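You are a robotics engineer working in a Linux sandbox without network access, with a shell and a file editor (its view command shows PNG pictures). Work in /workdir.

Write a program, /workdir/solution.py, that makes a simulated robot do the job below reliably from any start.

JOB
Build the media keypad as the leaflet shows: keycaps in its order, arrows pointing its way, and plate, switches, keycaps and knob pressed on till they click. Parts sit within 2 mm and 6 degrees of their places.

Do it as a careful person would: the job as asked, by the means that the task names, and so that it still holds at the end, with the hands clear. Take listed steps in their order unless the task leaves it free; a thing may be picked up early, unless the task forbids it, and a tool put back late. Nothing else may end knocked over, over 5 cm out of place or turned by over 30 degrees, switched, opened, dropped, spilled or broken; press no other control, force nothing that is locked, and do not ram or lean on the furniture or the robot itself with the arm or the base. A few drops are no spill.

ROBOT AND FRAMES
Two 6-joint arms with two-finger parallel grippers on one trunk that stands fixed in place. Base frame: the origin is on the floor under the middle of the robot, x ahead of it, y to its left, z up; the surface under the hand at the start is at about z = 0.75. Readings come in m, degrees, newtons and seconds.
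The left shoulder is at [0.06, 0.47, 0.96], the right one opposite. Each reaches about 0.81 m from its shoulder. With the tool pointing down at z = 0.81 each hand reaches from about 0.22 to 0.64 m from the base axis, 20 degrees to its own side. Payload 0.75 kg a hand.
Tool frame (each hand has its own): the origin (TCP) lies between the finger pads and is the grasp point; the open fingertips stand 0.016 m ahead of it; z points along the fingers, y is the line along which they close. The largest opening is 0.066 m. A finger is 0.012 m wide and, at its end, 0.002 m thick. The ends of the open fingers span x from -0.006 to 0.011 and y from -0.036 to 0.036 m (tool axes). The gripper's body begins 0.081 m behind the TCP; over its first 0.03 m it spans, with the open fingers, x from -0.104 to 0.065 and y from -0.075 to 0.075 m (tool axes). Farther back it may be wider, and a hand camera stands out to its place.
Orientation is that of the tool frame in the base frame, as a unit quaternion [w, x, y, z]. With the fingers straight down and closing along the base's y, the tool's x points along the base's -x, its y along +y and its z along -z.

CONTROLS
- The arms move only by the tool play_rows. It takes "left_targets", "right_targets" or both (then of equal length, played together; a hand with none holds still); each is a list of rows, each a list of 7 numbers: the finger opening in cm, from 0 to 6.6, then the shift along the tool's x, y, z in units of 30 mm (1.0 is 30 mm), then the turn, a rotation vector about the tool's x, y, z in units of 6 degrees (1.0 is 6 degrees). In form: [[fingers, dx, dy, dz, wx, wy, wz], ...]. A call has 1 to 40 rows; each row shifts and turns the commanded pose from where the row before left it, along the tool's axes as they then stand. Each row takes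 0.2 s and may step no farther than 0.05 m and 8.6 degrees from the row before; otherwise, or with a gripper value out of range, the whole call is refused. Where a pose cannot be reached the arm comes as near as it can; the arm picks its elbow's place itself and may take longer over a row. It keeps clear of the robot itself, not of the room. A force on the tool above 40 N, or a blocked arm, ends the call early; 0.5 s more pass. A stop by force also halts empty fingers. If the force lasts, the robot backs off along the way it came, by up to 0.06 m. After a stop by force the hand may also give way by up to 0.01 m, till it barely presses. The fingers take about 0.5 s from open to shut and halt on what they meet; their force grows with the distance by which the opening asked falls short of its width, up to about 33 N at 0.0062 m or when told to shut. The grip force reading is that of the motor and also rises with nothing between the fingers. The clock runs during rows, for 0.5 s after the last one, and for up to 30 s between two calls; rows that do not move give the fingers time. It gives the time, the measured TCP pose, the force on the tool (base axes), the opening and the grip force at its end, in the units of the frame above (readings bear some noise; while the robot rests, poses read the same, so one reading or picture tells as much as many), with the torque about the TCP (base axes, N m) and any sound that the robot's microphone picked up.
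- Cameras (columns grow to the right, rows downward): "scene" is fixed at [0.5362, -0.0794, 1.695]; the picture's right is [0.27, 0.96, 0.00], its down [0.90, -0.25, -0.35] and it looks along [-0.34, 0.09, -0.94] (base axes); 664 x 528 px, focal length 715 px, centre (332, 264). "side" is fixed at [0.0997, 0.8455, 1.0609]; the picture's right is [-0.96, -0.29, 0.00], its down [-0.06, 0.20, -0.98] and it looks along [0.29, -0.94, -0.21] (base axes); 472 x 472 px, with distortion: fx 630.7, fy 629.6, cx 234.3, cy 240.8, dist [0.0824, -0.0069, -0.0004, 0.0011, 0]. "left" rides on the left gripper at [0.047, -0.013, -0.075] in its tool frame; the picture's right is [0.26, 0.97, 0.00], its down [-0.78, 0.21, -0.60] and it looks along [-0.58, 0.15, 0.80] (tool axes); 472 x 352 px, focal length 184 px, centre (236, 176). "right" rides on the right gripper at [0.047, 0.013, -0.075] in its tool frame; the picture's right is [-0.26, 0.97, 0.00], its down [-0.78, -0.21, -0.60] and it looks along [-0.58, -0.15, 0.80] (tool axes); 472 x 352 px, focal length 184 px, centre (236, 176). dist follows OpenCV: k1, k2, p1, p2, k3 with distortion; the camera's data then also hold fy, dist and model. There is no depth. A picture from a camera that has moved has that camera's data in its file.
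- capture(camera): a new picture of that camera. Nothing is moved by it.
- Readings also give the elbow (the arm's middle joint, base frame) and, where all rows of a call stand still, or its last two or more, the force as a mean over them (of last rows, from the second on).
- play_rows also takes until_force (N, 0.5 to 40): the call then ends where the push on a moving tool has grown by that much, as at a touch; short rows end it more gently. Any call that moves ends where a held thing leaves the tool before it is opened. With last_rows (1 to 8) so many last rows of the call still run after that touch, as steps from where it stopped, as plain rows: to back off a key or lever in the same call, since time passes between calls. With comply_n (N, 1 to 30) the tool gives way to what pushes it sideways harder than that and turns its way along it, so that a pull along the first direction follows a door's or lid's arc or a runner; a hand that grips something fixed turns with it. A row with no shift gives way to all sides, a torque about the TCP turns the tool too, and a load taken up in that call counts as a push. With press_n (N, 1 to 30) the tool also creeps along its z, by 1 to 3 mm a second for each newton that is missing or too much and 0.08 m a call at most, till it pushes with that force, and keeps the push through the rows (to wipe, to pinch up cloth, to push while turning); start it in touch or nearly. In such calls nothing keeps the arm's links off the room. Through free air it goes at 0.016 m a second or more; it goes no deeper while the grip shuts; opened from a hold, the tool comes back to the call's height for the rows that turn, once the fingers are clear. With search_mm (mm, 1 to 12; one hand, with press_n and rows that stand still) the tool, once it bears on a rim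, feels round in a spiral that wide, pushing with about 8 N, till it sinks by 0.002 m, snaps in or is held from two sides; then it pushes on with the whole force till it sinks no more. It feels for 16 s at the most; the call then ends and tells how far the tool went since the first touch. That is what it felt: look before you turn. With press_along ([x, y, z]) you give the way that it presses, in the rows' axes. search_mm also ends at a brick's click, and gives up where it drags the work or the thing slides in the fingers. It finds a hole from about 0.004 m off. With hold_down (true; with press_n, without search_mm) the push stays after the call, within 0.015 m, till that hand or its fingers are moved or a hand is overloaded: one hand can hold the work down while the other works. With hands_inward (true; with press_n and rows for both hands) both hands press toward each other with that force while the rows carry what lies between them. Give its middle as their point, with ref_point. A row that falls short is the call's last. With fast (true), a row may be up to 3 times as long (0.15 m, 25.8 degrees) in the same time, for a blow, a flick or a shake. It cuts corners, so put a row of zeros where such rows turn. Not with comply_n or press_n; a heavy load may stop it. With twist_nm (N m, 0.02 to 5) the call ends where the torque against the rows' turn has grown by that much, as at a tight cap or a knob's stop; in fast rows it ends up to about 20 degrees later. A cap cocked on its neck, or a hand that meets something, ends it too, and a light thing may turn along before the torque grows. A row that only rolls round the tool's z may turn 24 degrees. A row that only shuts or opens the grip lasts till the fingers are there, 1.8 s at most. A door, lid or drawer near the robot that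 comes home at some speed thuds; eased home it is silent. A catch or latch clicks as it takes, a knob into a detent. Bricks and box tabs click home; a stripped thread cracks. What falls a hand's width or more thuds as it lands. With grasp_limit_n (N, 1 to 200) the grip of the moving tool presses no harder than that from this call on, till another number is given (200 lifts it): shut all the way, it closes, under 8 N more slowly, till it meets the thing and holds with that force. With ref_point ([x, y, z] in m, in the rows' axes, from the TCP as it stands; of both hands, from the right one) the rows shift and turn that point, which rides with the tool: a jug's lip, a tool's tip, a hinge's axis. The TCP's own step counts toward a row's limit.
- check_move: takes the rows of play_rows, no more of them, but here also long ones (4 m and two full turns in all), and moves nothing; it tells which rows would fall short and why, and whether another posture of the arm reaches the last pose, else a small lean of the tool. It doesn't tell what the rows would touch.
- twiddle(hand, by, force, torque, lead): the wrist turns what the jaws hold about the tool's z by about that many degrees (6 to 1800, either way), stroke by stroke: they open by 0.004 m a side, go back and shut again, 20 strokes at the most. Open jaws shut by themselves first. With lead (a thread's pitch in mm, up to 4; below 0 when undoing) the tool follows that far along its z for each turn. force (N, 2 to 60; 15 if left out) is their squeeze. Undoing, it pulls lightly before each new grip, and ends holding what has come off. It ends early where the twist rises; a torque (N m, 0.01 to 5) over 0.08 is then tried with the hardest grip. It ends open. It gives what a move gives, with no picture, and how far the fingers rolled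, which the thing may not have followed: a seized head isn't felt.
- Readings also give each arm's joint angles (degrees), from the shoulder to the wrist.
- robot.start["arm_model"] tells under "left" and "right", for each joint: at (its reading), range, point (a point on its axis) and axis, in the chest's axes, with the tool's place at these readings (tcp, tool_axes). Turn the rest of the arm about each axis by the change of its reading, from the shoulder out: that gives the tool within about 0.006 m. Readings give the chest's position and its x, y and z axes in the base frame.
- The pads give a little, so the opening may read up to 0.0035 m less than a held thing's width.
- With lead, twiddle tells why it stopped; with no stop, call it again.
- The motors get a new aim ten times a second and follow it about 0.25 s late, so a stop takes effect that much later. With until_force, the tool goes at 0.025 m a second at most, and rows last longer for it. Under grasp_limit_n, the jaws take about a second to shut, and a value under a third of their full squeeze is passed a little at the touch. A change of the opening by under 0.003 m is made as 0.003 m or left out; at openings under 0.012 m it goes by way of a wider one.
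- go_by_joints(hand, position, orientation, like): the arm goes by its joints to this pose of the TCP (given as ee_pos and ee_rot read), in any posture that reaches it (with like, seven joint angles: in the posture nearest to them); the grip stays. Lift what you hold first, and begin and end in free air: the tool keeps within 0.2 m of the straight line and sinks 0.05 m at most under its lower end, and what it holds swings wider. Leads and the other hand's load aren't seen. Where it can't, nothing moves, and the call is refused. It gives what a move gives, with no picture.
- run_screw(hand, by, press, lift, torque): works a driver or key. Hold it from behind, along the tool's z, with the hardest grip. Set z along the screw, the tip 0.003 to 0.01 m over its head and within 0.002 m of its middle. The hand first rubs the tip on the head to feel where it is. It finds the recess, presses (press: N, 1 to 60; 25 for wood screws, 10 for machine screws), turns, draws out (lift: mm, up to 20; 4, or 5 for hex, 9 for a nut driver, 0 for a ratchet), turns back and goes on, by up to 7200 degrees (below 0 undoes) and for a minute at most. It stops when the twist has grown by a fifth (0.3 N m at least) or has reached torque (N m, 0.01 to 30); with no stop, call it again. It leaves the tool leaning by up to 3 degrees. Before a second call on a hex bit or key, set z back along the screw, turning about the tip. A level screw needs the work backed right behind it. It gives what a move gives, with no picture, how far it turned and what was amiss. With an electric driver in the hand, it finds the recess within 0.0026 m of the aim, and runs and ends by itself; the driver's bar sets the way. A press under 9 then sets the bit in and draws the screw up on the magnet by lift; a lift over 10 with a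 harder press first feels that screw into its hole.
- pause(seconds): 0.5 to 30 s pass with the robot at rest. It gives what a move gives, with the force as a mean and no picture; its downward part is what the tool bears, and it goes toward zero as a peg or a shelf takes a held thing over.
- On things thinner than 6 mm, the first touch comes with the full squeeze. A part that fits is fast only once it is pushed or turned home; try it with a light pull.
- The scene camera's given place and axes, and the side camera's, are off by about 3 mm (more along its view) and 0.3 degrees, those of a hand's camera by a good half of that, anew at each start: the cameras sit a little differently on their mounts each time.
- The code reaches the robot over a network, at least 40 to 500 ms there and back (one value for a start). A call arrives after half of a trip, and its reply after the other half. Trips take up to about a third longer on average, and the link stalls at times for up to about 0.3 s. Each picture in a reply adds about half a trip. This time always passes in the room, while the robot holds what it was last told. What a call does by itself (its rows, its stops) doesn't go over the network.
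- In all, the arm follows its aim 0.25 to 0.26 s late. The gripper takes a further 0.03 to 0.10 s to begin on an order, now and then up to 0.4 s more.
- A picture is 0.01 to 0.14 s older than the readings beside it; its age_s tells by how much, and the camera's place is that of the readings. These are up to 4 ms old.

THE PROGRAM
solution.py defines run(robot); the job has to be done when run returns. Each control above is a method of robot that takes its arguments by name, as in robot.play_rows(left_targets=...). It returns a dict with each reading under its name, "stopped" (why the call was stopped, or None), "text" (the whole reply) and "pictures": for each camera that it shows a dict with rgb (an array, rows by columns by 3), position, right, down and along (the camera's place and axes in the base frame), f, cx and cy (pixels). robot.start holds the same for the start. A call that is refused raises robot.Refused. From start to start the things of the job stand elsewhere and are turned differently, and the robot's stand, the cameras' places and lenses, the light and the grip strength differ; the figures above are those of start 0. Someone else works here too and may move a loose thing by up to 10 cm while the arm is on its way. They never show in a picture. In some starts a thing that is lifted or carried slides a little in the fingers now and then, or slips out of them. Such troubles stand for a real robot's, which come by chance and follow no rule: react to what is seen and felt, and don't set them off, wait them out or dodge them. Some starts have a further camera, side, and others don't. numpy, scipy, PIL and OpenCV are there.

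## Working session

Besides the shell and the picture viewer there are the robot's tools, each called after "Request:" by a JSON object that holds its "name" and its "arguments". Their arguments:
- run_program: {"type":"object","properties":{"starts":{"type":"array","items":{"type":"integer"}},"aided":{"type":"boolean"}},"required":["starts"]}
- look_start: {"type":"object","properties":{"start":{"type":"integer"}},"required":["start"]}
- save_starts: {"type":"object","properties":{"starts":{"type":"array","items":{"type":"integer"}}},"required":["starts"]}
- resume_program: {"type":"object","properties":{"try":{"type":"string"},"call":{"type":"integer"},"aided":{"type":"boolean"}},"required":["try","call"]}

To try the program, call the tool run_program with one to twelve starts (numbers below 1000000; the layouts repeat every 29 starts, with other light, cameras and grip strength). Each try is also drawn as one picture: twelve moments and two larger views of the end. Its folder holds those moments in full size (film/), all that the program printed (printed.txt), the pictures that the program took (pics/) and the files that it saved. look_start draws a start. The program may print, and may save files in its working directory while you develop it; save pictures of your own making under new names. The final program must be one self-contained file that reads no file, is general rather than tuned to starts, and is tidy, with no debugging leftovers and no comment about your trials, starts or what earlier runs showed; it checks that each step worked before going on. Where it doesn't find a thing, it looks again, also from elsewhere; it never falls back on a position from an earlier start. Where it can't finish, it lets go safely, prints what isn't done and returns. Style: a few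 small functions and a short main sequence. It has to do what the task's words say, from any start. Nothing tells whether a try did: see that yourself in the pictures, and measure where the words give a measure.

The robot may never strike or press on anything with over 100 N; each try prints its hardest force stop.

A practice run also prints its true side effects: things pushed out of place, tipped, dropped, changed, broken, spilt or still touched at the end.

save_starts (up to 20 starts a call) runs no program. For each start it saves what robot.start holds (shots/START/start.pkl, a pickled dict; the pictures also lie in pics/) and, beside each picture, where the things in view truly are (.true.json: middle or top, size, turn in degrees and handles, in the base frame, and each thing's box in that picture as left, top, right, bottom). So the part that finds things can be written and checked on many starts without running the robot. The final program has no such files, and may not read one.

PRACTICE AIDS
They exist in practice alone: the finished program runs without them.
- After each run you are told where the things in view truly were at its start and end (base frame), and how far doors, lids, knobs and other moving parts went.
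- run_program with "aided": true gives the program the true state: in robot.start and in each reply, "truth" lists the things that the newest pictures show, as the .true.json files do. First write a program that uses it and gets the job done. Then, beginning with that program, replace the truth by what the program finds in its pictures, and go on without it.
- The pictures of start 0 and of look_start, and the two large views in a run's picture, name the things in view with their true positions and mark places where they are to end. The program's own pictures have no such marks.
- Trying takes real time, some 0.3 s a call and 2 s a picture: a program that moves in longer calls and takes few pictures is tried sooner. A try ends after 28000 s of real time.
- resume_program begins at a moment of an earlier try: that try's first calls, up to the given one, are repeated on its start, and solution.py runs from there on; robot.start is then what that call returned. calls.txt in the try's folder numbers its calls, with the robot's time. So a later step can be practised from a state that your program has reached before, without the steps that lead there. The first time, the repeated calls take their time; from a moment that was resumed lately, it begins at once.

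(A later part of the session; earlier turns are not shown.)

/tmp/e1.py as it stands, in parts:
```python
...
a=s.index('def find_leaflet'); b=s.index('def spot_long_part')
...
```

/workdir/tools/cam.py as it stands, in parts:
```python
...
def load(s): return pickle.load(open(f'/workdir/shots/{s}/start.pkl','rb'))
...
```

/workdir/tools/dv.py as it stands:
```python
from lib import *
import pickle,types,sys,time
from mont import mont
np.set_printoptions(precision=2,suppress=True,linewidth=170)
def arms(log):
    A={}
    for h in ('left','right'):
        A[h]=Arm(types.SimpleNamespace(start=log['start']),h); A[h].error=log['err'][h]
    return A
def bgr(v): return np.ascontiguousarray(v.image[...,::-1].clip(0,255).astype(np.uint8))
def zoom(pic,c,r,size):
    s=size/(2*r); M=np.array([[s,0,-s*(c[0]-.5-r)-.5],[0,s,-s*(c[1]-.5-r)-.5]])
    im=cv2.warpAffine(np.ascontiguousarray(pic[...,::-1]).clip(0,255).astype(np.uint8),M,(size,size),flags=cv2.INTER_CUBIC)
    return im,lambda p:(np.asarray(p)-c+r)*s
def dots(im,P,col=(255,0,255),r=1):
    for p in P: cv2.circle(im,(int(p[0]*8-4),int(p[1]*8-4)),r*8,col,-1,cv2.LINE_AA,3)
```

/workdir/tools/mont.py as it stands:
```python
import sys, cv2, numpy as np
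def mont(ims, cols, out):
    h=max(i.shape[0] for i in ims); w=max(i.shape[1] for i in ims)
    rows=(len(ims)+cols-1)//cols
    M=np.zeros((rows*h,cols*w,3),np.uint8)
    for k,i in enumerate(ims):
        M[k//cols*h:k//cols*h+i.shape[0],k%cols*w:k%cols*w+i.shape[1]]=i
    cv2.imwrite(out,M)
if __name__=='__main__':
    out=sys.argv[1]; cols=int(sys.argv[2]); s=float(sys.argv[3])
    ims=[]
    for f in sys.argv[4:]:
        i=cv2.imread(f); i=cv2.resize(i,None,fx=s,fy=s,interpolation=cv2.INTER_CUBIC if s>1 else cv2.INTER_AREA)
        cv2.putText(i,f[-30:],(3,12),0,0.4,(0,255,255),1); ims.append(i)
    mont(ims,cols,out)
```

Request:
{"name": "run_program", "arguments": {"starts": [501,502,503,504,505,506,507,508,509,510], "aided": true}}

```text
start 501: the program ran to its end; ended at 2660 s after 1794 calls; force stops 0; side effects: none; picture: runs/100_start501/film.png
truly, at the start (base frame, m): keypad case middle [0.306, 0.196, 0.774], turned -162.0 degrees; keypad circuit board middle [0.375, 0.35, 0.779], turned -90.0 degrees; switch plate middle [0.285, 0.351, 0.771], turned -90.0 degrees; key switch middle [0.406, 0.105, 0.768], turned -66.0 degrees; key switch middle [0.237, 0.072, 0.768], turned 155.0 degrees; key switch middle [0.323, 0.123, 0.768], turned -108.0 degrees; key switch middle [0.36, -0.121, 0.768], turned -45.0 degrees; key switch middle [0.43, -0.055, 0.768], turned -45.0 degrees; keycap middle [0.359, 0.053, 0.765], turned 158.0 degrees; keycap middle [0.228, -0.092, 0.765], turned -178.0 degrees; keycap middle [0.37, -0.006, 0.765], turned 89.0 degrees; keycap middle [0.411, 0.042, 0.765], turned 180.0 degrees; keycap middle [0.272, 0.126, 0.765], turned 83.0 degrees; knurled knob middle [0.265, -0.136, 0.769],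 turned 34.0 degrees; project board middle [0.329, 0.156, 0.759], turned -90.0 degrees; leaflet middle [0.568, 0.16, 0.883], turned -90.0 degrees
truly, at the end (base frame, m): keypad case middle [0.303, 0.199, 0.774], turned -162.0 degrees; keypad circuit board middle [0.303, 0.199, 0.79], turned 18.0 degrees; switch plate middle [0.303, 0.199, 0.784], turned 18.0 degrees; key switch middle [0.306, 0.2, 0.789], turned 108.0 degrees; key switch middle [0.324, 0.206, 0.789], turned 18.0 degrees; key switch middle [0.252, 0.183, 0.789], turned -162.0 degrees; key switch middle [0.27, 0.188, 0.789], turned -72.0 degrees; key switch middle [0.288, 0.194, 0.789], turned -72.0 degrees; keycap middle [0.252, 0.183, 0.797], turned 17.0 degrees; keycap middle [0.27, 0.188, 0.797], turned 18.0 degrees; keycap middle [0.288, 0.194, 0.797], turned 18.0 degrees; keycap middle [0.302, 0.217, 0.795], turned 108.0 degrees; keycap middle [0.272, 0.126, 0.765], turned 83.0 degrees; knurled knob middle [0.265, -0.136, 0.769], turned 34.0 degrees; project board middle [0.329, 0.156, 0.759], turned -90.0 degrees; steel parts dish middle [0.386, 0.55, 0.771], turned 2.0 degrees
#185 fake
#480 a switch is missing
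#915 fake
#1035 the white keycap is not in the right hand as it should be
#1170 the white keycap is not in the right hand as it should be
#1296 the white keycap is not in the left hand as it should be
#1414 the white keycap is not in the right hand as it should be
#1540 the white keycap is not in the left hand as it should be
#1667 the left arm was stopped: stopped in row 2 (left hand): the held thing left the tool; the commanded pose is now the measured one
#1794 the white keycap is not in the right hand as it should be
Stopped, as the white keycap is not in the right hand as it should be. Not done: the white keycap, the red keycap, the knob
GAVE UP enough
end #1794

start 502: the program ran to its end; ended at 2236 s after 1645 calls; force stops 1, the hardest at 45 N; side effects: none; picture: runs/100_start502/film.png
truly, at the start (base frame, m): keypad case middle [0.341, 0.114, 0.774], turned -21.0 degrees; keypad circuit board middle [0.377, 0.261, 0.779], turned -88.0 degrees; switch plate middle [0.287, 0.258, 0.771], turned -88.0 degrees; key switch middle [0.245, -0.011, 0.768], turned -48.0 degrees; key switch middle [0.348, 0.035, 0.768], turned 113.0 degrees; key switch middle [0.261, -0.062, 0.768], turned 54.0 degrees; key switch middle [0.319, -0.064, 0.768], turned 90.0 degrees; key switch middle [0.329, -0.245, 0.757], turned 7.0 degrees; keycap middle [0.322, -0.149, 0.765], turned -165.0 degrees; keycap middle [0.376, -0.202, 0.765], turned -101.0 degrees; keycap middle [0.362, -0.237, 0.761], turned 22.0 degrees; keycap middle [0.433, -0.22, 0.765], turned 176.0 degrees; keycap middle [0.439, 0.039, 0.765], turned -54.0 degrees; knurled knob middle [0.301, 0.005, 0.769], turned -46.0 degrees; project board middle [0.338, 0.064, 0.759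], turned -88.0 degrees; leaflet middle [0.568, 0.06, 0.883], turned -90.0 degrees
truly, at the end (base frame, m): keypad case middle [0.333, 0.251, 0.774], turned -179.0 degrees; keypad circuit board middle [0.333, 0.251, 0.79], turned -179.0 degrees; switch plate middle [0.333, 0.251, 0.784], turned -179.0 degrees; key switch middle [0.33, 0.251, 0.789], turned 90.0 degrees; key switch middle [0.349, 0.251, 0.789], turned -89.0 degrees; key switch middle [0.387, 0.252, 0.789], turned 91.0 degrees; key switch middle [0.311, 0.25, 0.789], turned 92.0 degrees; key switch middle [0.368, 0.252, 0.789], turned -89.0 degrees; keycap middle [0.387, 0.252, 0.797], turned -179.0 degrees; keycap middle [0.368, 0.252, 0.797], turned -179.0 degrees; keycap middle [0.349, 0.251, 0.797], turned -180.0 degrees; keycap middle [0.33, 0.251, 0.797], turned -179.0 degrees; keycap middle [0.311, 0.25, 0.797], turned -178.0 degrees; knurled knob middle [0.281, 0.25, 0.796], turned 70.0 degrees; ruler middle [0.239, 0.564, 0.751], turned -90.0 degrees; steel parts dish middle [0.38, 0.46, 0.771], turned 0.0 degrees
#193 the switch is not fast in its seat
#786 fake
#1007 a blue keycap is missing
#1482 fake
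end #1645

start 503: the program ran to its end; ended at 2010 s after 1308 calls; force stops 1, the hardest at 43 N; side effects: none; picture: runs/100_start503/film.png
truly, at the start (base frame, m): keypad case middle [0.32, 0.224, 0.774], turned -5.0 degrees; keypad circuit board middle [0.385, 0.405, 0.779], turned -90.0 degrees; switch plate middle [0.295, 0.405, 0.771], turned -90.0 degrees; key switch middle [0.205, 0.303, 0.757], turned 154.0 degrees; key switch middle [0.42, 0.113, 0.768], turned 42.0 degrees; key switch middle [0.371, -0.063, 0.768], turned -171.0 degrees; key switch middle [0.32, 0.022, 0.768], turned 154.0 degrees; key switch middle [0.412, 0.012, 0.768], turned 44.0 degrees; keycap middle [0.344, 0.107, 0.765], turned -144.0 degrees; keycap middle [0.299, 0.168, 0.765], turned 63.0 degrees; keycap middle [0.336, -0.065, 0.765], turned 21.0 degrees; keycap middle [0.209, -0.053, 0.754], turned 170.0 degrees; keycap middle [0.432, 0.075, 0.765], turned 110.0 degrees; knurled knob middle [0.353, 0.152, 0.769], turned -95.0 degrees; project board middle [0.34, 0.21, 0.759], turned -90.0 degrees; leaflet middle [0.568, 0.21, 0.883], turned -90.0 degrees
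truly, at the end (base frame, m): keypad case middle [0.315, 0.229, 0.774], turned -4.0 degrees; keypad circuit board middle [0.314, 0.229, 0.79], turned -4.0 degrees; switch plate middle [0.315, 0.229, 0.784], turned -4.0 degrees; key switch middle [0.261, 0.232, 0.789], turned -4.0 degrees; key switch middle [0.28, 0.231, 0.789], turned 176.0 degrees; key switch middle [0.318, 0.228, 0.789], turned 86.0 degrees; key switch middle [0.299, 0.23, 0.789], turned -4.0 degrees; key switch middle [0.337, 0.227, 0.789], turned -5.0 degrees; keycap middle [0.261, 0.232, 0.797], turned -4.0 degrees; keycap middle [0.28, 0.231, 0.797], turned -4.0 degrees; keycap middle [0.299, 0.23, 0.797], turned -4.0 degrees; keycap middle [0.318, 0.228, 0.797], turned 176.0 degrees; keycap middle [0.337, 0.227, 0.797], turned 86.0 degrees; knurled knob middle [0.366, 0.225, 0.796], turned 21.0 degrees; ruler middle [0.253, 0.691, 0.751], turned -90.0 degrees; steel parts dish middle [0.38, 0.61, 0.771], turned 0.0 degrees
#528 fake
#737 a green keycap is missing
#996 fake
end #1308

start 504: the program ran to its end; ended at 2138 s after 1427 calls; force stops 0; side effects: none; picture: runs/100_start504/film.png
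truly, at the start (base frame, m): keypad case middle [0.395, 0.11, 0.774], turned -90.0 degrees; keypad circuit board middle [0.385, 0.305, 0.779], turned -90.0 degrees; switch plate middle [0.295, 0.305, 0.771], turned -90.0 degrees; key switch middle [0.381, 0.001, 0.768], turned 171.0 degrees; key switch middle [0.345, -0.117, 0.768], turned -145.0 degrees; key switch middle [0.376, -0.158, 0.768], turned 86.0 degrees; key switch middle [0.237, -0.083, 0.768], turned 12.0 degrees; key switch middle [0.28, -0.198, 0.758], turned 12.0 degrees; keycap middle [0.307, 0.051, 0.765], turned -9.0 degrees; keycap middle [0.443, 0.02, 0.765], turned 129.0 degrees; keycap middle [0.461, 0.087, 0.754], turned -179.0 degrees; keycap middle [0.243, 0.072, 0.765], turned -136.0 degrees; keycap middle [0.328, -0.174, 0.765], turned 126.0 degrees; knurled knob middle [0.433, -0.101, 0.769], turned -124.0 degrees; project board middle [0.34, 0.11, 0.759], turned -90.0 degrees; precision screwdriver middle [0.573, -0.172, 0.756], turned -6.0 degrees
truly, at the end (base frame, m): keypad case middle [0.388, 0.112, 0.774], turned -106.0 degrees; keypad circuit board middle [0.388, 0.112, 0.79], turned 74.0 degrees; switch plate middle [0.388, 0.112, 0.784], turned 74.0 degrees; key switch middle [0.374, 0.06, 0.789], turned 164.0 degrees; key switch middle [0.389, 0.115, 0.789], turned 165.0 degrees; key switch middle [0.379, 0.078, 0.789], turned 74.0 degrees; key switch middle [0.394, 0.133, 0.789], turned -106.0 degrees; key switch middle [0.384, 0.096, 0.789], turned -106.0 degrees; keycap middle [0.374, 0.06, 0.797], turned 74.0 degrees; keycap middle [0.379, 0.078, 0.797], turned 74.0 degrees; keycap middle [0.384, 0.096, 0.797], turned 74.0 degrees; keycap middle [0.389, 0.115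, 0.797], turned 77.0 degrees; keycap middle [0.394, 0.133, 0.797], turned 75.0 degrees; knurled knob middle [0.402, 0.162, 0.796], turned -82.0 degrees; steel parts dish middle [0.371, 0.501, 0.771], turned -1.0 degrees; ruler middle [0.248, 0.588, 0.751], turned -91.0 degrees
#96 the left arm was stopped: stopped in row 10 (left hand): the held thing left the tool; the commanded pose is now the measured one
#153 the left arm was stopped: stopped in row 3 (left hand): the held thing left the tool; the commanded pose is now the measured one
#328 fake
#647 a switch is missing
#1065 the green keycap has turned in the fingers
#1190 fake
end #1427

start 505: the program ran to its end; ended at 2201 s after 1452 calls; force stops 0; side effects: none; picture: runs/100_start505/film.png
truly, at the start (base frame, m): keypad case middle [0.445, 0.11, 0.774], turned -90.0 degrees; keypad circuit board middle [0.435, 0.305, 0.779], turned -90.0 degrees; switch plate middle [0.345, 0.305, 0.771], turned -90.0 degrees; key switch middle [0.372, -0.022, 0.768], turned -100.0 degrees; key switch middle [0.371, -0.141, 0.768], turned 45.0 degrees; key switch middle [0.446, -0.178, 0.768], turned 33.0 degrees; key switch middle [0.488, -0.099, 0.768], turned -137.0 degrees; key switch middle [0.379, 0.039, 0.768], turned -69.0 degrees; keycap middle [0.397, 0.074, 0.765], turned -73.0 degrees; keycap middle [0.511, 0.037, 0.754], turned 91.0 degrees; keycap middle [0.316, -0.164, 0.765], turned -2.0 degrees; keycap middle [0.461, 0.001, 0.765], turned -90.0 degrees; keycap middle [0.31, 0.083, 0.765], turned -105.0 degrees; knurled knob middle [0.265, -0.082, 0.76], turned 73.0 degrees; project board middle [0.39, 0.11, 0.759], turned -90.0 degrees; leaflet middle [0.618, 0.11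, 0.883], turned -90.0 degrees
truly, at the end (base frame, m): keypad case middle [0.406, 0.137, 0.774], turned 16.0 degrees; keypad circuit board middle [0.406, 0.138, 0.79], turned -164.0 degrees; switch plate middle [0.406, 0.137, 0.784], turned -164.0 degrees; key switch middle [0.44, 0.147, 0.789], turned -164.0 degrees; key switch middle [0.458, 0.153, 0.789], turned 106.0 degrees; key switch middle [0.385, 0.131, 0.789], turned -164.0 degrees; key switch middle [0.403, 0.137, 0.789], turned 16.0 degrees; key switch middle [0.421, 0.142, 0.789], turned 16.0 degrees; keycap middle [0.458, 0.153, 0.797], turned -165.0 degrees; keycap middle [0.44, 0.147, 0.797], turned -164.0 degrees; keycap middle [0.421, 0.142, 0.797], turned -164.0 degrees; keycap middle [0.4, 0.142, 0.797], turned 12.0 degrees; keycap middle [0.31, 0.083, 0.765], turned -105.0 degrees; knurled knob middle [0.265, -0.082, 0.76], turned 73.0 degrees; ruler middle [0.301, 0.602, 0.751], turned -93.0 degrees; steel parts dish middle [0.423, 0.497, 0.771], turned -3.0 degrees
#479 fake
#773 fake
#863 the white keycap is not in the right hand as it should be
#955 the white keycap is not in the right hand as it should be
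#1043 the white keycap is not in the left hand as it should be
#1131 the white keycap is not in the left hand as it should be
#1236 the white keycap is not in the right hand as it should be
#1339 the white keycap is not in the right hand as it should be
#1443 the white keycap is not in the right hand as it should be
Stopped, as the white keycap is not in the right hand as it should be. Not done: the white keycap, the red keycap, the knob
end #1452

start 506: the program ran to its end; ended at 2025 s after 1438 calls; force stops 0; side effects: none; picture: runs/100_start506/film.png
truly, at the start (base frame, m): keypad case middle [0.391, 0.101, 0.774], turned -7.0 degrees; keypad circuit board middle [0.435, 0.255, 0.779], turned -90.0 degrees; switch plate middle [0.345, 0.255, 0.771], turned -90.0 degrees; key switch middle [0.411, -0.063, 0.768], turned -60.0 degrees; key switch middle [0.313, -0.076, 0.769], turned -88.0 degrees; key switch middle [0.44, -0.194, 0.768], turned 46.0 degrees; key switch middle [0.362, -0.022, 0.768], turned -172.0 degrees; key switch middle [0.304, -0.152, 0.768], turned 115.0 degrees; keycap middle [0.414, -0.24, 0.762], turned -156.0 degrees; keycap middle [0.295, -0.02, 0.765], turned 36.0 degrees; keycap middle [0.387, -0.172, 0.765], turned 69.0 degrees; keycap middle [0.3, -0.109, 0.765], turned 105.0 degrees; keycap middle [0.292, -0.205, 0.765], turned -72.0 degrees; knurled knob middle [0.347, -0.213, 0.769], turned 106.0 degrees; project board middle [0.39, 0.06, 0.759], turned -90.0 degrees; leaflet middle [0.618, 0.06, 0.883], turned -90.0 degrees
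truly, at the end (base frame, m): keypad case middle [0.392, 0.245, 0.774], turned -180.0 degrees; keypad circuit board middle [0.391, 0.245, 0.79], turned 0.0 degrees; switch plate middle [0.392, 0.245, 0.784], turned 0.0 degrees; key switch middle [0.338, 0.244, 0.789], turned -90.0 degrees; key switch middle [0.376, 0.245, 0.789], turned -91.0 degrees; key switch middle [0.395, 0.245, 0.789], turned 0.0 degrees; key switch middle [0.357, 0.245, 0.789], turned -90.0 degrees; key switch middle [0.414, 0.245, 0.789], turned -180.0 degrees; keycap middle [0.338, 0.244, 0.797], turned 0.0 degrees; keycap middle [0.357, 0.245, 0.797], turned 0.0 degrees; keycap middle [0.376, 0.245, 0.797], turned -1.0 degrees; keycap middle [0.395, 0.245, 0.797], turned -90.0 degrees; keycap middle [0.414, 0.245, 0.797], turned -90.0 degrees; knurled knob middle [0.443, 0.245, 0.796], turned 113.0 degrees; ruler middle [0.308, 0.564, 0.751], turned -93.0 degrees; steel parts dish middle [0.43, 0.46, 0.771], turned 0.0 degrees
#614 fake
#818 a green keycap is missing
#1104 fake
#1256 a red keycap is missing
end #1438

start 507: the program ran to its end; ended at 3135 s after 2116 calls; force stops 13, the hardest at 47 N; side effects: kp cap yellow on the floor; kp cap white on the floor; picture: runs/100_start507/film.png
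truly, at the start (base frame, m): keypad case middle [0.267, 0.228, 0.774], turned 89.0 degrees; keypad circuit board middle [0.385, 0.405, 0.779], turned -90.0 degrees; switch plate middle [0.295, 0.405, 0.771], turned -90.0 degrees; key switch middle [0.315, -0.035, 0.768], turned 6.0 degrees; key switch middle [0.422, 0.007, 0.768], turned -104.0 degrees; key switch middle [0.459, 0.072, 0.757], turned -99.0 degrees; key switch middle [0.343, -0.083, 0.768], turned -35.0 degrees; key switch middle [0.22, 0.01, 0.758], turned 115.0 degrees; keycap middle [0.286, -0.114, 0.754], turned -90.0 degrees; keycap middle [0.313, 0.02, 0.765], turned 168.0 degrees; keycap middle [0.244, -0.046, 0.765], turned -13.0 degrees; keycap middle [0.438, -0.063, 0.765], turned 152.0 degrees; keycap middle [0.379, -0.077, 0.765], turned 63.0 degrees; knurled knob middle [0.365, -0.009, 0.769], turned 141.0 degrees; leaflet middle [0.568, 0.21, 0.883], turned -90.0 degrees; project board middle [0.34, 0.21, 0.759], turned -90.0 degrees
truly, at the end (base frame, m): keypad case middle [0.333, 0.234, 0.774], turned -91.0 degrees; keypad circuit board middle [0.332, 0.233, 0.79], turned 89.0 degrees; switch plate middle [0.333, 0.233, 0.787], turned 89.0 degrees; key switch middle [0.277, 0.215, 0.768], turned 26.0 degrees; key switch middle [0.344, -0.028, 0.768], turned 18.0 degrees; key switch middle [0.261, 0.258, 0.769], turned 169.0 degrees; key switch middle [0.308, -0.035, 0.768], turned -22.0 degrees; key switch middle [0.334, 0.255, 0.793], turned -91.0 degrees; keycap middle [0.322, 0.008, 0.765], turned -176.0 degrees; keycap middle [0.318, 0.025, 0.769], turned 179.0 degrees; keycap middle [-0.096, 0.408, 0.008], turned -141.0 degrees; keycap middle [0.399, 0.467, 0.004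], turned 145.0 degrees; keycap middle [0.334, 0.255, 0.801], turned 180.0 degrees; knurled knob middle [0.398, 0.282, 0.769], turned -27.0 degrees; project board middle [0.341, 0.209, 0.759], turned -90.0 degrees; leaflet middle [0.568, 0.21, 0.883], turned -90.0 degrees
#94 the left arm was stopped: stopped in row 7 (left hand): the held thing left the tool; the commanded pose is now the measured one
#504 the switch is not fast in its seat
#1041 fake
#1216 a yellow keycap is missing
#1555 the red keycap would not go in
#1684 the red keycap would not go in
#1823 the red keycap would not go in
#1912 the red keycap is not fast in its seat
#2015 the keypad is no longer where it was
#2116 fake
GAVE UP enough
end #2116

start 508: the program ran to its end; ended at 3604 s after 2310 calls; force stops 0; side effects: kp switch3 on the floor; picture: runs/100_start508/film.png
truly, at the start (base frame, m): keypad case middle [0.382, 0.248, 0.774], turned 168.0 degrees; keypad circuit board middle [0.435, 0.405, 0.779], turned -90.0 degrees; switch plate middle [0.345, 0.405, 0.771], turned -90.0 degrees; key switch middle [0.304, -0.057, 0.768], turned 123.0 degrees; key switch middle [0.297, 0.087, 0.768], turned -36.0 degrees; key switch middle [0.514, 0.181, 0.757], turned 57.0 degrees; key switch middle [0.358, -0.11, 0.757], turned 10.0 degrees; key switch middle [0.358, 0.017, 0.768], turned -174.0 degrees; keycap middle [0.299, 0.175, 0.765], turned 139.0 degrees; keycap middle [0.491, 0.108, 0.765], turned 97.0 degrees; keycap middle [0.419, 0.118, 0.765], turned -67.0 degrees; keycap middle [0.418, 0.081, 0.765], turned -87.0 degrees; keycap middle [0.432, 0.032, 0.765], turned 171.0 degrees; knurled knob middle [0.461, -0.066, 0.769], turned -177.0 degrees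; project board middle [0.39, 0.21, 0.759], turned -90.0 degrees; precision screwdriver middle [0.623, -0.071, 0.756], turned -6.0 degrees
truly, at the end (base frame, m): keypad case middle [0.401, 0.236, 0.774], turned 180.0 degrees; keypad circuit board middle [0.401, 0.235, 0.79], turned 0.0 degrees; switch plate middle [0.401, 0.236, 0.784], turned 0.0 degrees; key switch middle [0.304, -0.057, 0.768], turned 123.0 degrees; key switch middle [0.297, 0.087, 0.768], turned -36.0 degrees; key switch middle [0.514, 0.181, 0.757], turned 57.0 degrees; key switch middle [0.08, 0.271, 0.011], turned -2.0 degrees; key switch middle [0.392, 0.072, 0.768], turned -173.0 degrees; keycap middle [0.299, 0.175, 0.765], turned 139.0 degrees; keycap middle [0.491, 0.108, 0.765], turned 97.0 degrees; keycap middle [0.419, 0.117, 0.765], turned -67.0 degrees; keycap middle [0.418, 0.081, 0.765], turned -87.0 degrees; keycap middle [0.432, 0.032, 0.765], turned 171.0 degrees; knurled knob middle [0.461, -0.066, 0.769], turned -177.0 degrees; steel parts dish middle [0.43, 0.61, 0.771], turned 0.0 degrees; ruler middle [0.288, 0.702, 0.751], turned -89.0 degrees
#179 fake
#475 a switch is missing
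#770 a switch is missing
#1039 the left arm was stopped: stopped in row 5 (left hand): the held thing left the tool; the commanded pose is now the measured one
#1406 a switch is missing
#1723 a switch is missing
#2007 a switch is missing
#2302 a switch is missing
Stopped, as a switch is missing. Not done: switch 1, switch 2, switch 3, switch 4, switch 5, the blue keycap, the green keycap, the yellow keycap, the white keycap, the red keycap, the knob
end #2310

start 509: the program ran to its end; ended at 2707 s after 1938 calls; force stops 3, the hardest at 42 N; side effects: none; picture: runs/100_start509/film.png
truly, at the start (base frame, m): keypad case middle [0.276, 0.177, 0.774], turned -105.0 degrees; keypad circuit board middle [0.385, 0.355, 0.779], turned -90.0 degrees; switch plate middle [0.295, 0.355, 0.771], turned -90.0 degrees; key switch middle [0.246, 0.062, 0.768], turned 28.0 degrees; key switch middle [0.36, 0.104, 0.768], turned -97.0 degrees; key switch middle [0.318, -0.109, 0.768], turned 114.0 degrees; key switch middle [0.347, -0.005, 0.768], turned -83.0 degrees; key switch middle [0.24, 0.016, 0.768], turned -35.0 degrees; keycap middle [0.334, -0.057, 0.765], turned -163.0 degrees; keycap middle [0.238, -0.036, 0.765], turned 19.0 degrees; keycap middle [0.403, -0.145, 0.754], turned 180.0 degrees; keycap middle [0.428, 0.079, 0.765], turned -66.0 degrees; keycap middle [0.381, -0.033, 0.765], turned 63.0 degrees; knurled knob middle [0.244, -0.119, 0.769], turned -175.0 degrees; project board middle [0.34, 0.16, 0.759], turned -90.0 degrees; leaflet middle [0.561, 0.167, 0.883], turned -91.0 degrees
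truly, at the end (base frame, m): 
#413 fake
#654 fake
#837 a red keycap is missing
#1020 a red keycap is missing
#1203 a red keycap is missing
#1386 a red keycap is missing
#1573 a red keycap is missing
#1746 a red keycap is missing
#1930 a red keycap is missing
Stopped, as a red keycap is missing. Not done: the red keycap, the knob
end #1938

start 510: the program ran to its end; ended at 2507 s after 1469 calls; force stops 0; side effects: none; picture: runs/100_start510/film.png
truly, at the start (base frame, m): keypad case middle [0.376, 0.121, 0.774], turned 5.0 degrees; keypad circuit board middle [0.423, 0.26, 0.779], turned -89.0 degrees; switch plate middle [0.333, 0.258, 0.771], turned -89.0 degrees; key switch middle [0.3, -0.131, 0.768], turned -90.0 degrees; key switch middle [0.473, 0.032, 0.768], turned 35.0 degrees; key switch middle [0.313, 0.035, 0.768], turned -15.0 degrees; key switch middle [0.374, -0.013, 0.768], turned 18.0 degrees; key switch middle [0.319, -0.215, 0.768], turned 14.0 degrees; keycap middle [0.386, -0.224, 0.765], turned 72.0 degrees; keycap middle [0.505, -0.196, 0.754], turned -169.0 degrees; keycap middle [0.441, -0.255, 0.754], turned -160.0 degrees; keycap middle [0.428, 0.025, 0.765], turned 16.0 degrees; keycap middle [0.473, -0.225, 0.765], turned -16.0 degrees; knurled knob middle [0.506, -0.111, 0.76], turned -88.0 degrees; project board middle [0.382, 0.064, 0.759], turned -89.0 degrees; leaflet middle [0.618, 0.06, 0.883], turned -90.0 degrees
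truly, at the end (base frame, m): keypad case middle [0.371, 0.249, 0.774], turned -179.0 degrees; keypad circuit board middle [0.371, 0.249, 0.79], turned 1.0 degrees; switch plate middle [0.371, 0.249, 0.784], turned 1.0 degrees; key switch middle [0.318, 0.247, 0.789], turned 92.0 degrees; key switch middle [0.356, 0.248, 0.789], turned 91.0 degrees; key switch middle [0.394, 0.249, 0.789], turned -89.0 degrees; key switch middle [0.375, 0.249, 0.789], turned -179.0 degrees; key switch middle [0.337, 0.248, 0.789], turned 91.0 degrees; keycap middle [0.318, 0.247, 0.797], turned 1.0 degrees; keycap middle [0.337, 0.248, 0.797], turned 2.0 degrees; keycap middle [0.356, 0.248, 0.797], turned 1.0 degrees; keycap middle [0.375, 0.249, 0.797], turned 91.0 degrees; keycap middle [0.394, 0.249, 0.797], turned -180.0 degrees; knurled knob middle [0.423, 0.25, 0.796], turned 84.0 degrees; ruler middle [0.29, 0.562, 0.751], turned -91.0 degrees; steel parts dish middle [0.44, 0.454, 0.771], turned 2.0 degrees
#586 fake
#778 a green keycap is missing
#800 the fingers met something on their way to the green keycap
#1282 fake
#1401 a knob is missing
end #1469
```

```bash
cd /workdir && sed -n '/> fit_plate/,/#504/p' runs/100_start507/out.txt | grep -v "^ *settle\|^ *slide" | cut -c1-170 | grep -v "inspect\|^ *pic[0-9]\|choose_\|reach_for\|pick_up\|set_down\|width 0.014\|measure_held \|look_at_seat" | head -120
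```

```text
 > fit_plate #76 t102 
  > back_on_stands #76 t102  plate
  > measure_big #76 t102  circuit board
   measure_big pic5 q0.69 [0.0 0.1 -0.3 -0.0 -0.1 -0.1]
   measure_big pic5 q0.50 [-0.0 -0.2 -0.7 -0.1 0.2 0.0]
  > put_on_pins #79 t104  plate circuit board 3.500
   > take_big #79 t104  plate circuit board
    > measure_big #79 t104  circuit board
     measure_big pic6 q0.70 [-0.0 -0.0 0.1 -0.1 0.0 0.0]
     measure_big pic6 q0.49 [0.1 -0.1 -0.3 -0.1 0.1 0.1]
    > measure_big #82 t107  plate
     measure_big pic7 q0.76 [0.3 0.2 0.4 -0.1 0.0 -0.0]
     measure_big pic7 q0.46 [-0.2 -0.2 0.2 0.0 0.1 -0.1]
    width 0.0454
   < take_big [267.2 232.6 782.0 -0.4 -0.1 -91.2]
   > lay_down #93 t122  plate 3.500
    !! 94 [] stopped in row 7 (left hand): the held thing left the tool; the commanded pose is now the measured one [-2.3, 1.2, -0.7]
    TROUBLE the left arm was stopped: stopped in row 7 (left hand): the held thing left the tool; the commanded pose is now the measured one
 > recover #94 t125 
  > free_hands #94 t125 
  > find_big #97 t129  plate
   > survey #97 t129 
   < survey 
  > survey #108 t154 
  < survey 
 > fit_plate #112 t162 
  > back_on_stands #112 t162  plate
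   > take_big #112 t162  plate
    > measure_big #112 t162  plate
     measure_big pic11 q0.72 [0.4 0.3 0.0 0.1 -0.1 -0.0]
     measure_big pic11 q0.45 [-0.4 -0.3 0.0 -0.1 0.1 -0.0]
    width 0.0454
   < take_big [295.6 409.8 769.0 -0.0 -0.0 -90.1]
   > lay_down #124 t180  plate
    measure_held_big pic12 q0.69 [0.2 0.2 0.3 0.8 -0.1 0.2]
    > lower #128 t184 left 6
    < lower 0.614
  > measure_big #133 t191  circuit board
   measure_big pic13 q0.69 [-0.1 0.1 0.0 -0.0 -0.1 0.2]
   measure_big pic13 q0.52 [0.1 -0.2 -0.4 -0.1 0.1 0.3]
  > put_on_pins #136 t194  plate circuit board 3.500
   > take_big #136 t194  plate circuit board
    > measure_big #136 t194  circuit board
     measure_big pic14 q0.69 [0.0 -0.1 0.0 -0.0 0.0 -0.2]
     measure_big pic14 q0.51 [-0.0 0.1 -0.5 -0.1 0.1 -0.1]
    > measure_big #139 t196  plate
     measure_big pic15 q0.76 [-0.2 0.1 0.4 -0.0 0.0 0.2]
     measure_big pic15 q0.47 [0.2 -0.2 0.2 0.0 0.1 0.1]
    width 0.0454
   < take_big [267.2 232.7 782.0 -0.4 -0.1 -91.2]
   > lay_down #149 t209  plate 3.500
    measure_held_big pic16 q0.74 [0.1 0.1 0.2 -0.3 0.1 0.1]
    > lower #153 t213 left 3.500
    < lower -0.214
   > measure_big #161 t225  plate
    measure_big pic17 q0.73 [-0.0 0.2 -0.2 -0.0 0.4 0.1]
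    measure_big pic17 q0.44 [0.0 -0.2 -0.3 -0.0 -0.3 0.1]
  > press_on #164 t228 left 28
   push 14 [0.0 -0.0 0.0 0.0 -0.0 -0.0] F [-0.3  0.6 11.8]
   push 20 [0.1 -0.0 0.0 -0.2 0.0 -0.0] F [-0.6  1.2 16.4]
   push 26 [0.2 0.1 -0.0 -0.1 -0.1 -0.0] F [ 0.7 -1.7 23.6]
   push 32 [0.2 0.2 -0.0 -0.1 -0.1 -0.0] F [ 1.3 -2.2 30.9]
   push 38 [0.2 0.2 -0.0 -0.2 -0.2 -0.0] F [ 0.8 -0.9 34.9]
   push 44 [0.3 0.2 -0.0 -0.2 -0.2 -0.0] F [-1.2  1.1 39.3]
   !! 175 [] stopped in row 3 (left hand): the force on the tool passed its limit at 44 N (the readings are from after the stop); the commanded pose is now the measured o
   push 0 [-0.6 0.5 -0.7 -0.2 -0.1 0.0] F [-0.8  0.8 -6. ]
  < press_on -1.101
 > fit_small #177 t245  switch -54.100
  < Thing(white keycap [439. -58. 766.] T0) True
  < Thing(switch [458.  76. 757.] T102) True
  < Thing(switch [220.  15. 758.] T72) True
  < Thing(switch [345. -78. 768.] T0) True
  < Thing(switch [422.  10. 768.] T0) True
  < Thing(switch [315. -31. 768.] T0) True
  < Thing(switch [333.  59. 768.] T0) True
  > insert #272 t404 
   seen [ 1.23  0.75 12.51] hold 4.5
   > lower #276 t408 left 5
   < lower 0.898
   > has_entered #284 t421  0.000
    seen [0.34 0.19 0.76] hold 4.8
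   < has_entered True
   push 14 [-0.1 -0.0 0.1 -0.0 -0.0 -0.2] F [-1.4  0.7  9.6]
   push 20 [-0.2 -0.0 0.1 -0.0 -0.0 -0.3] F [-0.5  2.3 15.9]
   push 26 [-0.2 -0.0 0.1 -0.0 -0.0 -0.3] F [ 1.8  0.3 20. ]
   push 32 [-0.3 0.0 0.2 -0.1 0.2 -0.7] F [ 0.2  1.  27.5]
   push 0 [-0.5 -0.1 0.0 -0.1 -0.1 0.0] F [-1.2  1.4 -2. ]
   > has_entered #290 t429  0.300
    seen [-0.07  0.16  0.71] hold 4.9
   < has_entered True
   > press_on #293 t431 left 5.600
    push 14 [-0.1 0.0 0.0 0.2 -0.0 -0.0] F [1.  0.9 8.3]
    push 20 [-0.1 0.0 0.0 0.2 -0.0 -0.0] F [-0.6  0.9 15.5]
    push 26 [-0.2 0.1 0.0 0.1 -0.2 0.0] F [ 0.3  0.7 21.6]
    push 32 [-0.2 0.1 0.0 0.3 -0.2 -0.2] F [ 1.3  0.  30.5]
    push 38 [-0.3 0.0 0.0 0.2 -0.0 0.1] F [-1.6  1.7 32. ]
    push 44 [-0.3 0.1 0.0 0.2 -0.2 0.0] F [-2.   1.1 39.2]
    !! 304 [] stopped in row 3 (left hand): the force on the tool passed its limit at 42 N (the readings are from after the stop); the commanded pose is now the measured 
    push 0 [0.4 -0.8 -1.2 0.4 0.1 0.2] F [ 2.4 -2.4 -5.2]
   < press_on 0.328
   > sits_true #306 t448  switch 0.300
    sits_true pic39 q0.67 [-0.3 0.0 -0.3 0.2 -0.0 -0.0]
    sits_true pic39 q0.48 [-0.1 0.3 0.0 0.2 0.0 -0.6]
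   < sits_true True
 > fit_small #308 t448  switch -35.050
  > insert #319 t468 
   seen [ 1.47  1.37 12.73] hold 5.3
   > lower #323 t474 left 5
   < lower 4.243
   > has_entered #328 t482  0.000
    seen [0.41 0.75 5.6 ] hold 4.6
   < has_entered False
   seen [-0.29 -0.35 12.17] hold 4.3
   > lower #331 t484 left 5
   < lower 2.059
   > has_entered #336 t492  0.250
    seen [-0.51 -0.07  1.57] hold 4.1
   < has_entered True
   push 14 [0.0 -0.1 0.2 -0.2 0.0 -0.0] F [-0.1 -0.2 10. ]
   push 20 [0.1 -0.1 0.2 -0.2 0.0 0.1] F [ 3.3 -2.9 13.9]
```

View /workdir/runs/100_start507/film.png

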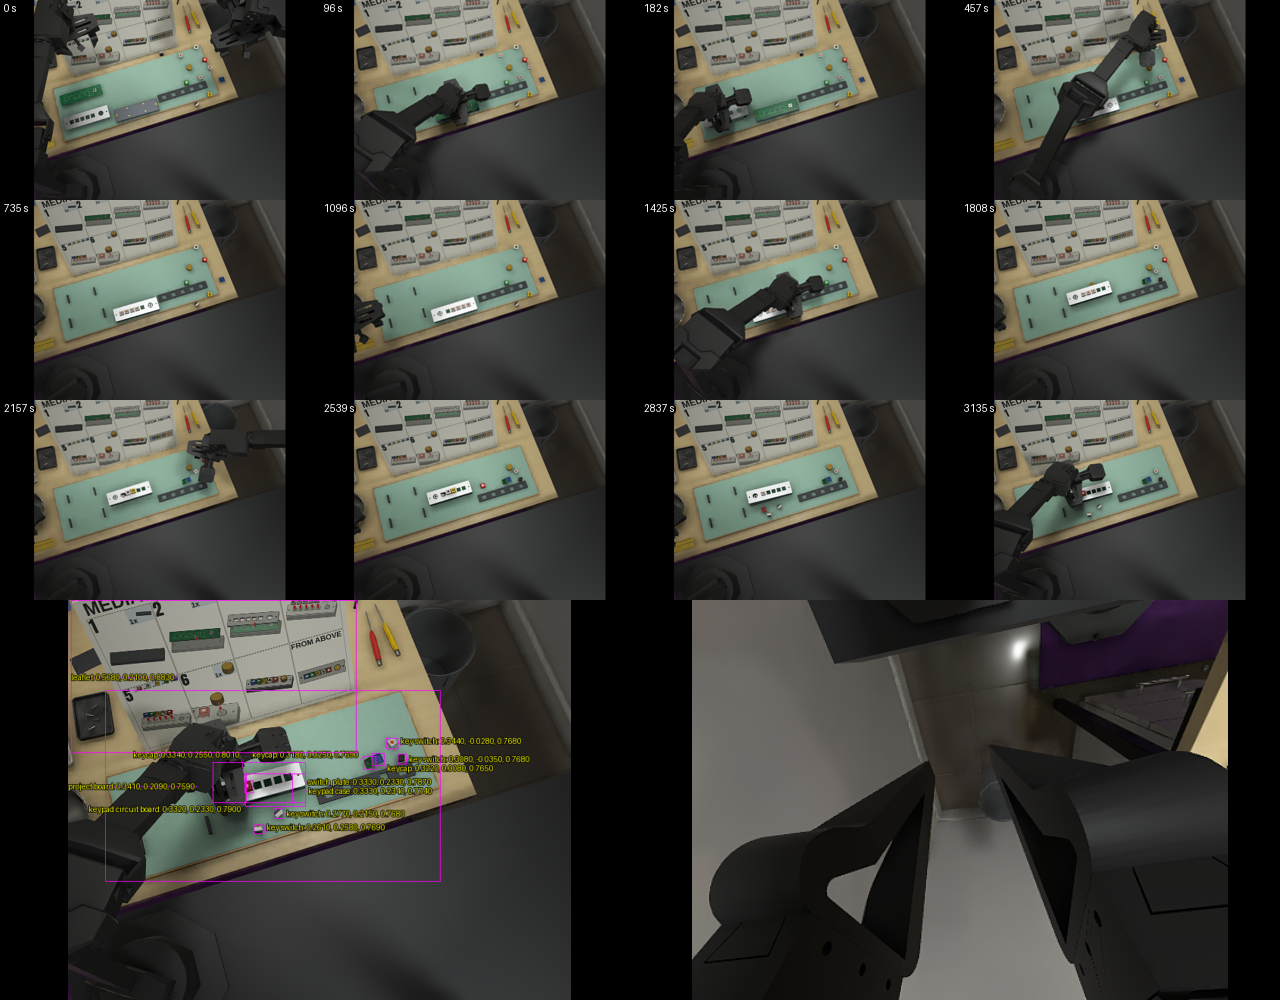

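```bash
cd /workdir && cat > tools/t_plate9.py <<'EOF'
import glob, re, collections
rows = []
for d in sorted(glob.glob('runs/*_start*/out.txt')):
    L = [l.strip() for l in open(d)]
    for i, l in enumerate(L):
        if l.startswith('> press_on') and l.endswith('left 28'):
            blk = []
            for x in L[i + 1:]:
                if x.startswith('< press_on') or x.startswith('>') or x.startswith('TROUBLE'): break
                blk.append(x)
            pushes = [x for x in blk if x.startswith('push') and not x.startswith('push 0')]
            snap = any('snap' in x or 'click' in x for x in blk); stop = any('passed its limit' in x for x in blk)
            F = [float(re.findall(r'-?\d+\.?\d*', x)[-1]) for x in pushes]
            pl = [x for x in L[max(0, i - 6):i] if x.startswith('measure_big pic')]
            rows.append((d.split('/')[1], snap, stop, pushes[-1].split()[1] if pushes else 0, F[-2:] , pl[-2] if len(pl) > 1 else ''))
print(len(rows), collections.Counter((r[1], r[3]) for r in rows))
for r in rows:
    if not r[1] or r[2] or int(r[3]) >= 44: print(r)
EOF
python3 tools/t_plate9.py | cut -c1-220; sed -n '/> fit_circuit_board/,/> fit_plate/p' runs/100_start507/out.txt | head -40 | cut -c1-150
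```

```text
234 Counter({(True, '26'): 92, (True, '32'): 86, (True, '38'): 25, (True, '20'): 21, (False, '44'): 8, (False, '38'): 2})
('044_start12', False, True, '44', [33.7, 37.8], 'measure_big pic18 q0.82 [-0.2 -0.0 -1.5 0.0 -0.4 -0.1]')
('044_start12', False, True, '44', [34.1, 37.5], 'measure_big pic39 q0.82 [-0.1 -0.4 -1.5 -0.1 -0.6 0.1]')
('044_start12', False, True, '44', [31.2, 35.1], 'measure_big pic46 q0.81 [-0.4 0.5 -1.2 -0.1 -0.1 -0.1]')
('066_start401', False, True, '38', [29.6, 34.4], 'measure_big pic17 q0.67 [0.9 -1.6 1.0 0.2 0.8 0.1]')
('074_start417', False, True, '44', [32.6, 38.0], 'measure_big pic27 q0.68 [-0.4 -0.3 0.5 -0.1 0.5 -0.1]')
('074_start419', False, True, '38', [26.9, 32.1], 'measure_big pic17 q0.84 [-0.2 0.4 -0.8 -0.0 0.1 -0.1]')
('080_start412', False, True, '44', [30.2, 35.8], 'measure_big pic26 q0.85 [-0.8 0.4 -0.4 -0.0 -0.0 0.0]')
('080_start412', False, True, '44', [29.5, 36.8], 'measure_big pic34 q0.82 [-0.3 0.5 -0.8 -0.0 -0.1 0.3]')
('080_start424', False, True, '44', [30.5, 34.9], 'measure_big pic18 q0.64 [0.5 0.5 2.0 0.2 -0.5 0.0]')
('100_start507', False, True, '44', [34.9, 39.3], 'measure_big pic17 q0.73 [-0.0 0.2 -0.2 -0.0 0.4 0.1]')
 > fit_circuit_board #50 t68 
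  > back_on_stands #50 t68  circuit board
  > put_on_pins #50 t68  circuit board case 5.800
   > take_big #50 t68  circuit board case
    > choose_big_grasp #50 t68  circuit board False 0
    < choose_big_grasp 0.894 1 [3.5 0.0 12.5 0.0 180.0 0.0] 40 [ 0.  0. -0.]
    > measure_big #50 t68  case
     measure_big pic1 q0.79 [-0.5 0.4 0.4 0.0 -0.0 -0.1]
     measure_big pic1 q0.79 [0.5 -0.4 0.4 -0.1 0.0 -0.1]
    > measure_big #53 t74  circuit board
     measure_big pic2 q0.72 [1.0 0.1 -0.4 -0.1 -0.1 0.1]
     measure_big pic2 q0.53 [-0.9 -0.1 -0.7 0.1 0.2 0.1]
    settle 2 [-0.7 0.5 0.4 0.1 -0.1 0.1]
    slide [-0.5 -0.4 -1.5 0.1 -0.0 0.2] F [ 0.8 -1.4  3.4]
    width 0.0388
   < take_big [267.4 232.6 780.6 -0.0 0.1 -91.4]
   > lay_down #64 t89  circuit board 5.800
    measure_held_big pic3 q0.62 [-0.2 0.0 0.5 -0.7 0.2 0.1]
    > lower #68 t92 left 5.800
     settle 1 [-0.4 -0.0 -0.6 0.1 0.2 0.0]
     slide [0.1 -0.2 -0.8 0.1 0.0 0.0] F [ 0.6 -1.9  2.6]
     slide [-0.1 -0.5 -0.7 0.1 0.2 -0.0] F [ 1.7 -0.7  8.4]
    < lower -0.337
   > measure_big #73 t100  circuit board
    measure_big pic4 q0.69 [-0.0 -0.3 -0.7 -0.0 -0.3 0.3]
    measure_big pic4 q0.48 [0.1 0.3 -1.0 -0.1 0.4 0.4]
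 > fit_plate #76 t102 
```

```bash
cd /workdir && grep -n "heard" runs/100_start507/out.txt | cut -c1-140 | head -30; ls runs/100_start507/ runs/100_start507/pics | head -60; for d in runs/*_start{14,43,72,101,130,159,188,217,246,275,304,333,362,391,420,449,478,1000,1029}; do [ -f $d/out.txt ] && echo $d $(grep -A14 "press_on.*left 28" $d/out.txt | grep -E "push [1-9]|heard" | head -9 | sed 's/\[[^]]*\] F//' | tr -s ' ' | tr '\n' ' ' | cut -c1-260); done 2>/dev/null
```

```text
1734:    !! 1909 ['heard: thud, thud'] None [1.1, -0.2, -5.0]
runs/100_start507/:
calls.txt
ck1012.pkl
ck1050.pkl
ck112.pkl
ck1225.pkl
ck1324.pkl
ck1415.pkl
ck1573.pkl
ck1705.pkl
ck177.pkl
ck1842.pkl
ck1921.pkl
ck2039.pkl
ck2089.pkl
ck308.pkl
ck360.pkl
ck411.pkl
ck50.pkl
ck513.pkl
ck750.pkl
ck76.pkl
ck845.pkl
ck951.pkl
film
film.png
out.txt
pics
pics.pkl
printed.txt
seats.pkl
solution.py

runs/100_start507/pics:
000_left.json
000_left.png
000_right.json
000_right.png
000_scene.json
000_scene.png
000_side.json
000_side.png
006_scene.json
006_scene.png
010_right.json
010_right.png
012_right.json
012_right.png
015_right.json
015_right.png
017_right.json
017_right.png
019_right.json
019_right.png
022_right.json
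022_right.png
024_right.json
024_right.png
026_right.json
026_right.png
runs/041_start14 push 14 [ 2.8 -2.2 11.5] push 20 [-0.2 0. 16. ] !! 117 ['heard: snap'] None [0.9, -0.3, 18.6] push 26 [ 0.9 -0.3 18.6]
runs/060_start304 push 14 [-1.3 0.8 9.6] push 20 [ 0.7 1.3 15.3] !! 118 ['heard: snap'] None [0.9, 1.1, 18.2] push 26 [ 0.9 1.1 18.2]
runs/063_start333 push 14 [-1.3 1.1 9.6] push 20 [ 0.5 -0.3 15.9] push 26 [ 2.6 -2.2 20.5] !! 123 ['heard: snap'] None [3.5, -3.5, 24.5] push 32 [ 3.5 -3.5 24.5]
runs/068_start362 push 14 [ 1.9 -1.8 11.5] push 20 [ 1.8 -0.3 15.9] push 26 [ 0.8 -0.3 21. ] !! 120 ['heard: snap'] None [2.7, -3.0, 29.0] push 32 [ 2.7 -3. 29. ]
runs/074_start420 push 14 [ 1.7 -1.4 12.4] push 20 [ 1.7 -2.4 15.6] push 26 [ 2.4 -2.6 20.4] !! 169 ['heard: snap'] None [2.2, -2.4, 23.9] push 32 [ 2.2 -2.4 23.9]
runs/077_start420 push 14 [ 1. -0.6 9.1] push 20 [ 0.7 -2.7 15.9] push 26 [ 2. -3.3 20.4] push 32 [ 3.5 -3. 23.6] !! 194 ['heard: snap'] None [4.9, -5.8, 29.7] push 38 [ 4.9 -5.8 29.7]
runs/080_start420 push 14 [ 0.5 -2.2 10.3] push 20 [ 1.8 -1. 16.6] push 26 [ 2.5 -3. 20. ] !! 201 ['heard: snap'] None [0.8, -3.8, 24.2] push 32 [ 0.8 -3.8 24.2]
runs/082_start449 push 14 [-0.5 0.1 10.7] push 20 [ 0.7 -1.6 16.5] push 26 [-1. 1.6 19.9] !! 114 ['heard: snap'] None [0.1, -0.4, 22.3] push 32 [ 0.1 -0.4 22.3]
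```

```bash
cd /workdir/tools && cat > t_507.py <<'EOF'
from dv import *
P = pickle.load(open('/workdir/runs/100_start507/pics.pkl', 'rb'))
ims = []
for i in (7, 9, 11, 15, 17, 39):
    tag, pic, pose, tool, width, truth, fits, side = P[i]
    print(i, tag, [{k: v for k, v in t.items() if 'box' not in k} for t in truth if 'plate' in t.get('name', str(t)) or 'circuit' in t.get('name', str(t))])
    im = np.ascontiguousarray(pic['rgb'][..., ::-1]); ims.append(cv2.resize(im, (708, 528), interpolation=cv2.INTER_CUBIC))
cv2.imwrite('/workdir/tmp/a.png', np.vstack([np.hstack(ims[i:i + 2]) for i in (0, 2, 4)]))
EOF
python3 t_507.py | cut -c1-700; cd ..; for r in 044_start12 066_start401 074_start417 074_start419 080_start412 080_start424; do echo "== $r"; grep -n "heard\|TROUBLE\|press_on.*left 28\|FAKE\|INJECT" runs/$r/out.txt | head -9 | cut -c1-130 | tr -s ' '; done
```

```text
7 measure_big [{'name': 'keypad circuit board', 'centre': [0.267, 0.228, 0.79], 'size': [0.154, 0.04, 0.02], 'yaw': -91.0, 'tilt': 0, 'foot_top_z': [0.78, 0.8]}, {'name': 'switch plate', 'centre': [0.295, 0.405, 0.771], 'size': [0.16, 0.046, 0.005], 'yaw': -90.0, 'tilt': 0, 'foot_top_z': [0.769, 0.774]}]
9 survey [{'name': 'keypad circuit board', 'centre': [0.267, 0.228, 0.79], 'size': [0.154, 0.04, 0.02], 'yaw': -91.0, 'tilt': 0, 'foot_top_z': [0.78, 0.8]}, {'name': 'switch plate', 'centre': [0.326, 0.254, 0.763], 'size': [0.16, 0.046, 0.005], 'yaw': -90.0, 'tilt': 180, 'foot_top_z': [0.761, 0.766]}]
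11 measure_big [{'name': 'keypad circuit board', 'centre': [0.267, 0.228, 0.79], 'size': [0.154, 0.04, 0.02], 'yaw': -91.0, 'tilt': 0, 'foot_top_z': [0.78, 0.8]}, {'name': 'switch plate', 'centre': [0.326, 0.254, 0.763], 'size': [0.16, 0.046, 0.005], 'yaw': -90.0, 'tilt': 180, 'foot_top_z': [0.761, 0.766]}]
15 measure_big [{'name': 'keypad circuit board', 'centre': [0.267, 0.228, 0.79], 'size': [0.154, 0.04, 0.02], 'yaw': -91.0, 'tilt': 0, 'foot_top_z': [0.78, 0.8]}, {'name': 'switch plate', 'centre': [0.295, 0.406, 0.771], 'size': [0.16, 0.046, 0.005], 'yaw': -90.0, 'tilt': 180, 'foot_top_z': [0.769, 0.774]}]
17 measure_big [{'name': 'keypad circuit board', 'centre': [0.267, 0.228, 0.79], 'size': [0.154, 0.04, 0.02], 'yaw': -91.0, 'tilt': 0, 'foot_top_z': [0.78, 0.8]}, {'name': 'switch plate', 'centre': [0.267, 0.228, 0.784], 'size': [0.16, 0.046, 0.005], 'yaw': -91.0, 'tilt': 180, 'foot_top_z': [0.782, 0.787]}]
39 sits_true [{'name': 'keypad circuit board', 'centre': [0.267, 0.228, 0.79], 'size': [0.154, 0.04, 0.02], 'yaw': -91.0, 'tilt': 0, 'foot_top_z': [0.78, 0.8]}, {'name': 'switch plate', 'centre': [0.267, 0.228, 0.784], 'size': [0.16, 0.046, 0.005], 'yaw': -91.0, 'tilt': 180, 'foot_top_z': [0.782, 0.787]}]
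== 044_start12
60: TROUBLE the left arm was stopped: stopped in row 12 (left hand): the held thing left the tool; the commanded pose is now t
102: > press_on #169 t232 left 28
114: TROUBLE the plate did not click
155: TROUBLE the plate does not lie on its pins
196: TROUBLE the plate does not lie on its pins
237: > press_on #330 t451 left 28
249: TROUBLE the plate did not click
290: > press_on #390 t531 left 28
302: TROUBLE the plate did not click
== 066_start401
51: TROUBLE dropped plate
107: > press_on #165 t269 left 28
== 074_start417
51: TROUBLE dropped plate
84: TROUBLE the circuit board is no longer where it was
164: > press_on #242 t470 left 28
== 074_start419
51: TROUBLE dropped plate
107: > press_on #185 t270 left 28
== 080_start412
121: TROUBLE the plate does not lie on its pins
176: > press_on #252 t351 left 28
188: TROUBLE the plate did not go down
243: > press_on #329 t457 left 28
360: TROUBLE the plate did not click
393: TROUBLE the circuit board is no longer where it was
416: TROUBLE the left arm was stopped: stopped in row 5 (left hand): the force on the tool passed its limit at 42 N (the read
436: TROUBLE the left arm was stopped: stopped in row 5 (left hand): the force on the tool passed its limit at 41 N (the read
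456: TROUBLE the left arm was stopped: stopped in row 5 (left hand): the force on the tool passed its limit at 40 N (the read
== 080_start424
121: > press_on #190 t292 left 28
133: TROUBLE the plate did not go down
233: > press_on #310 t456 left 28
238: !! 317 ['heard: snap'] None [0.9, -1.9, 20.2]
```

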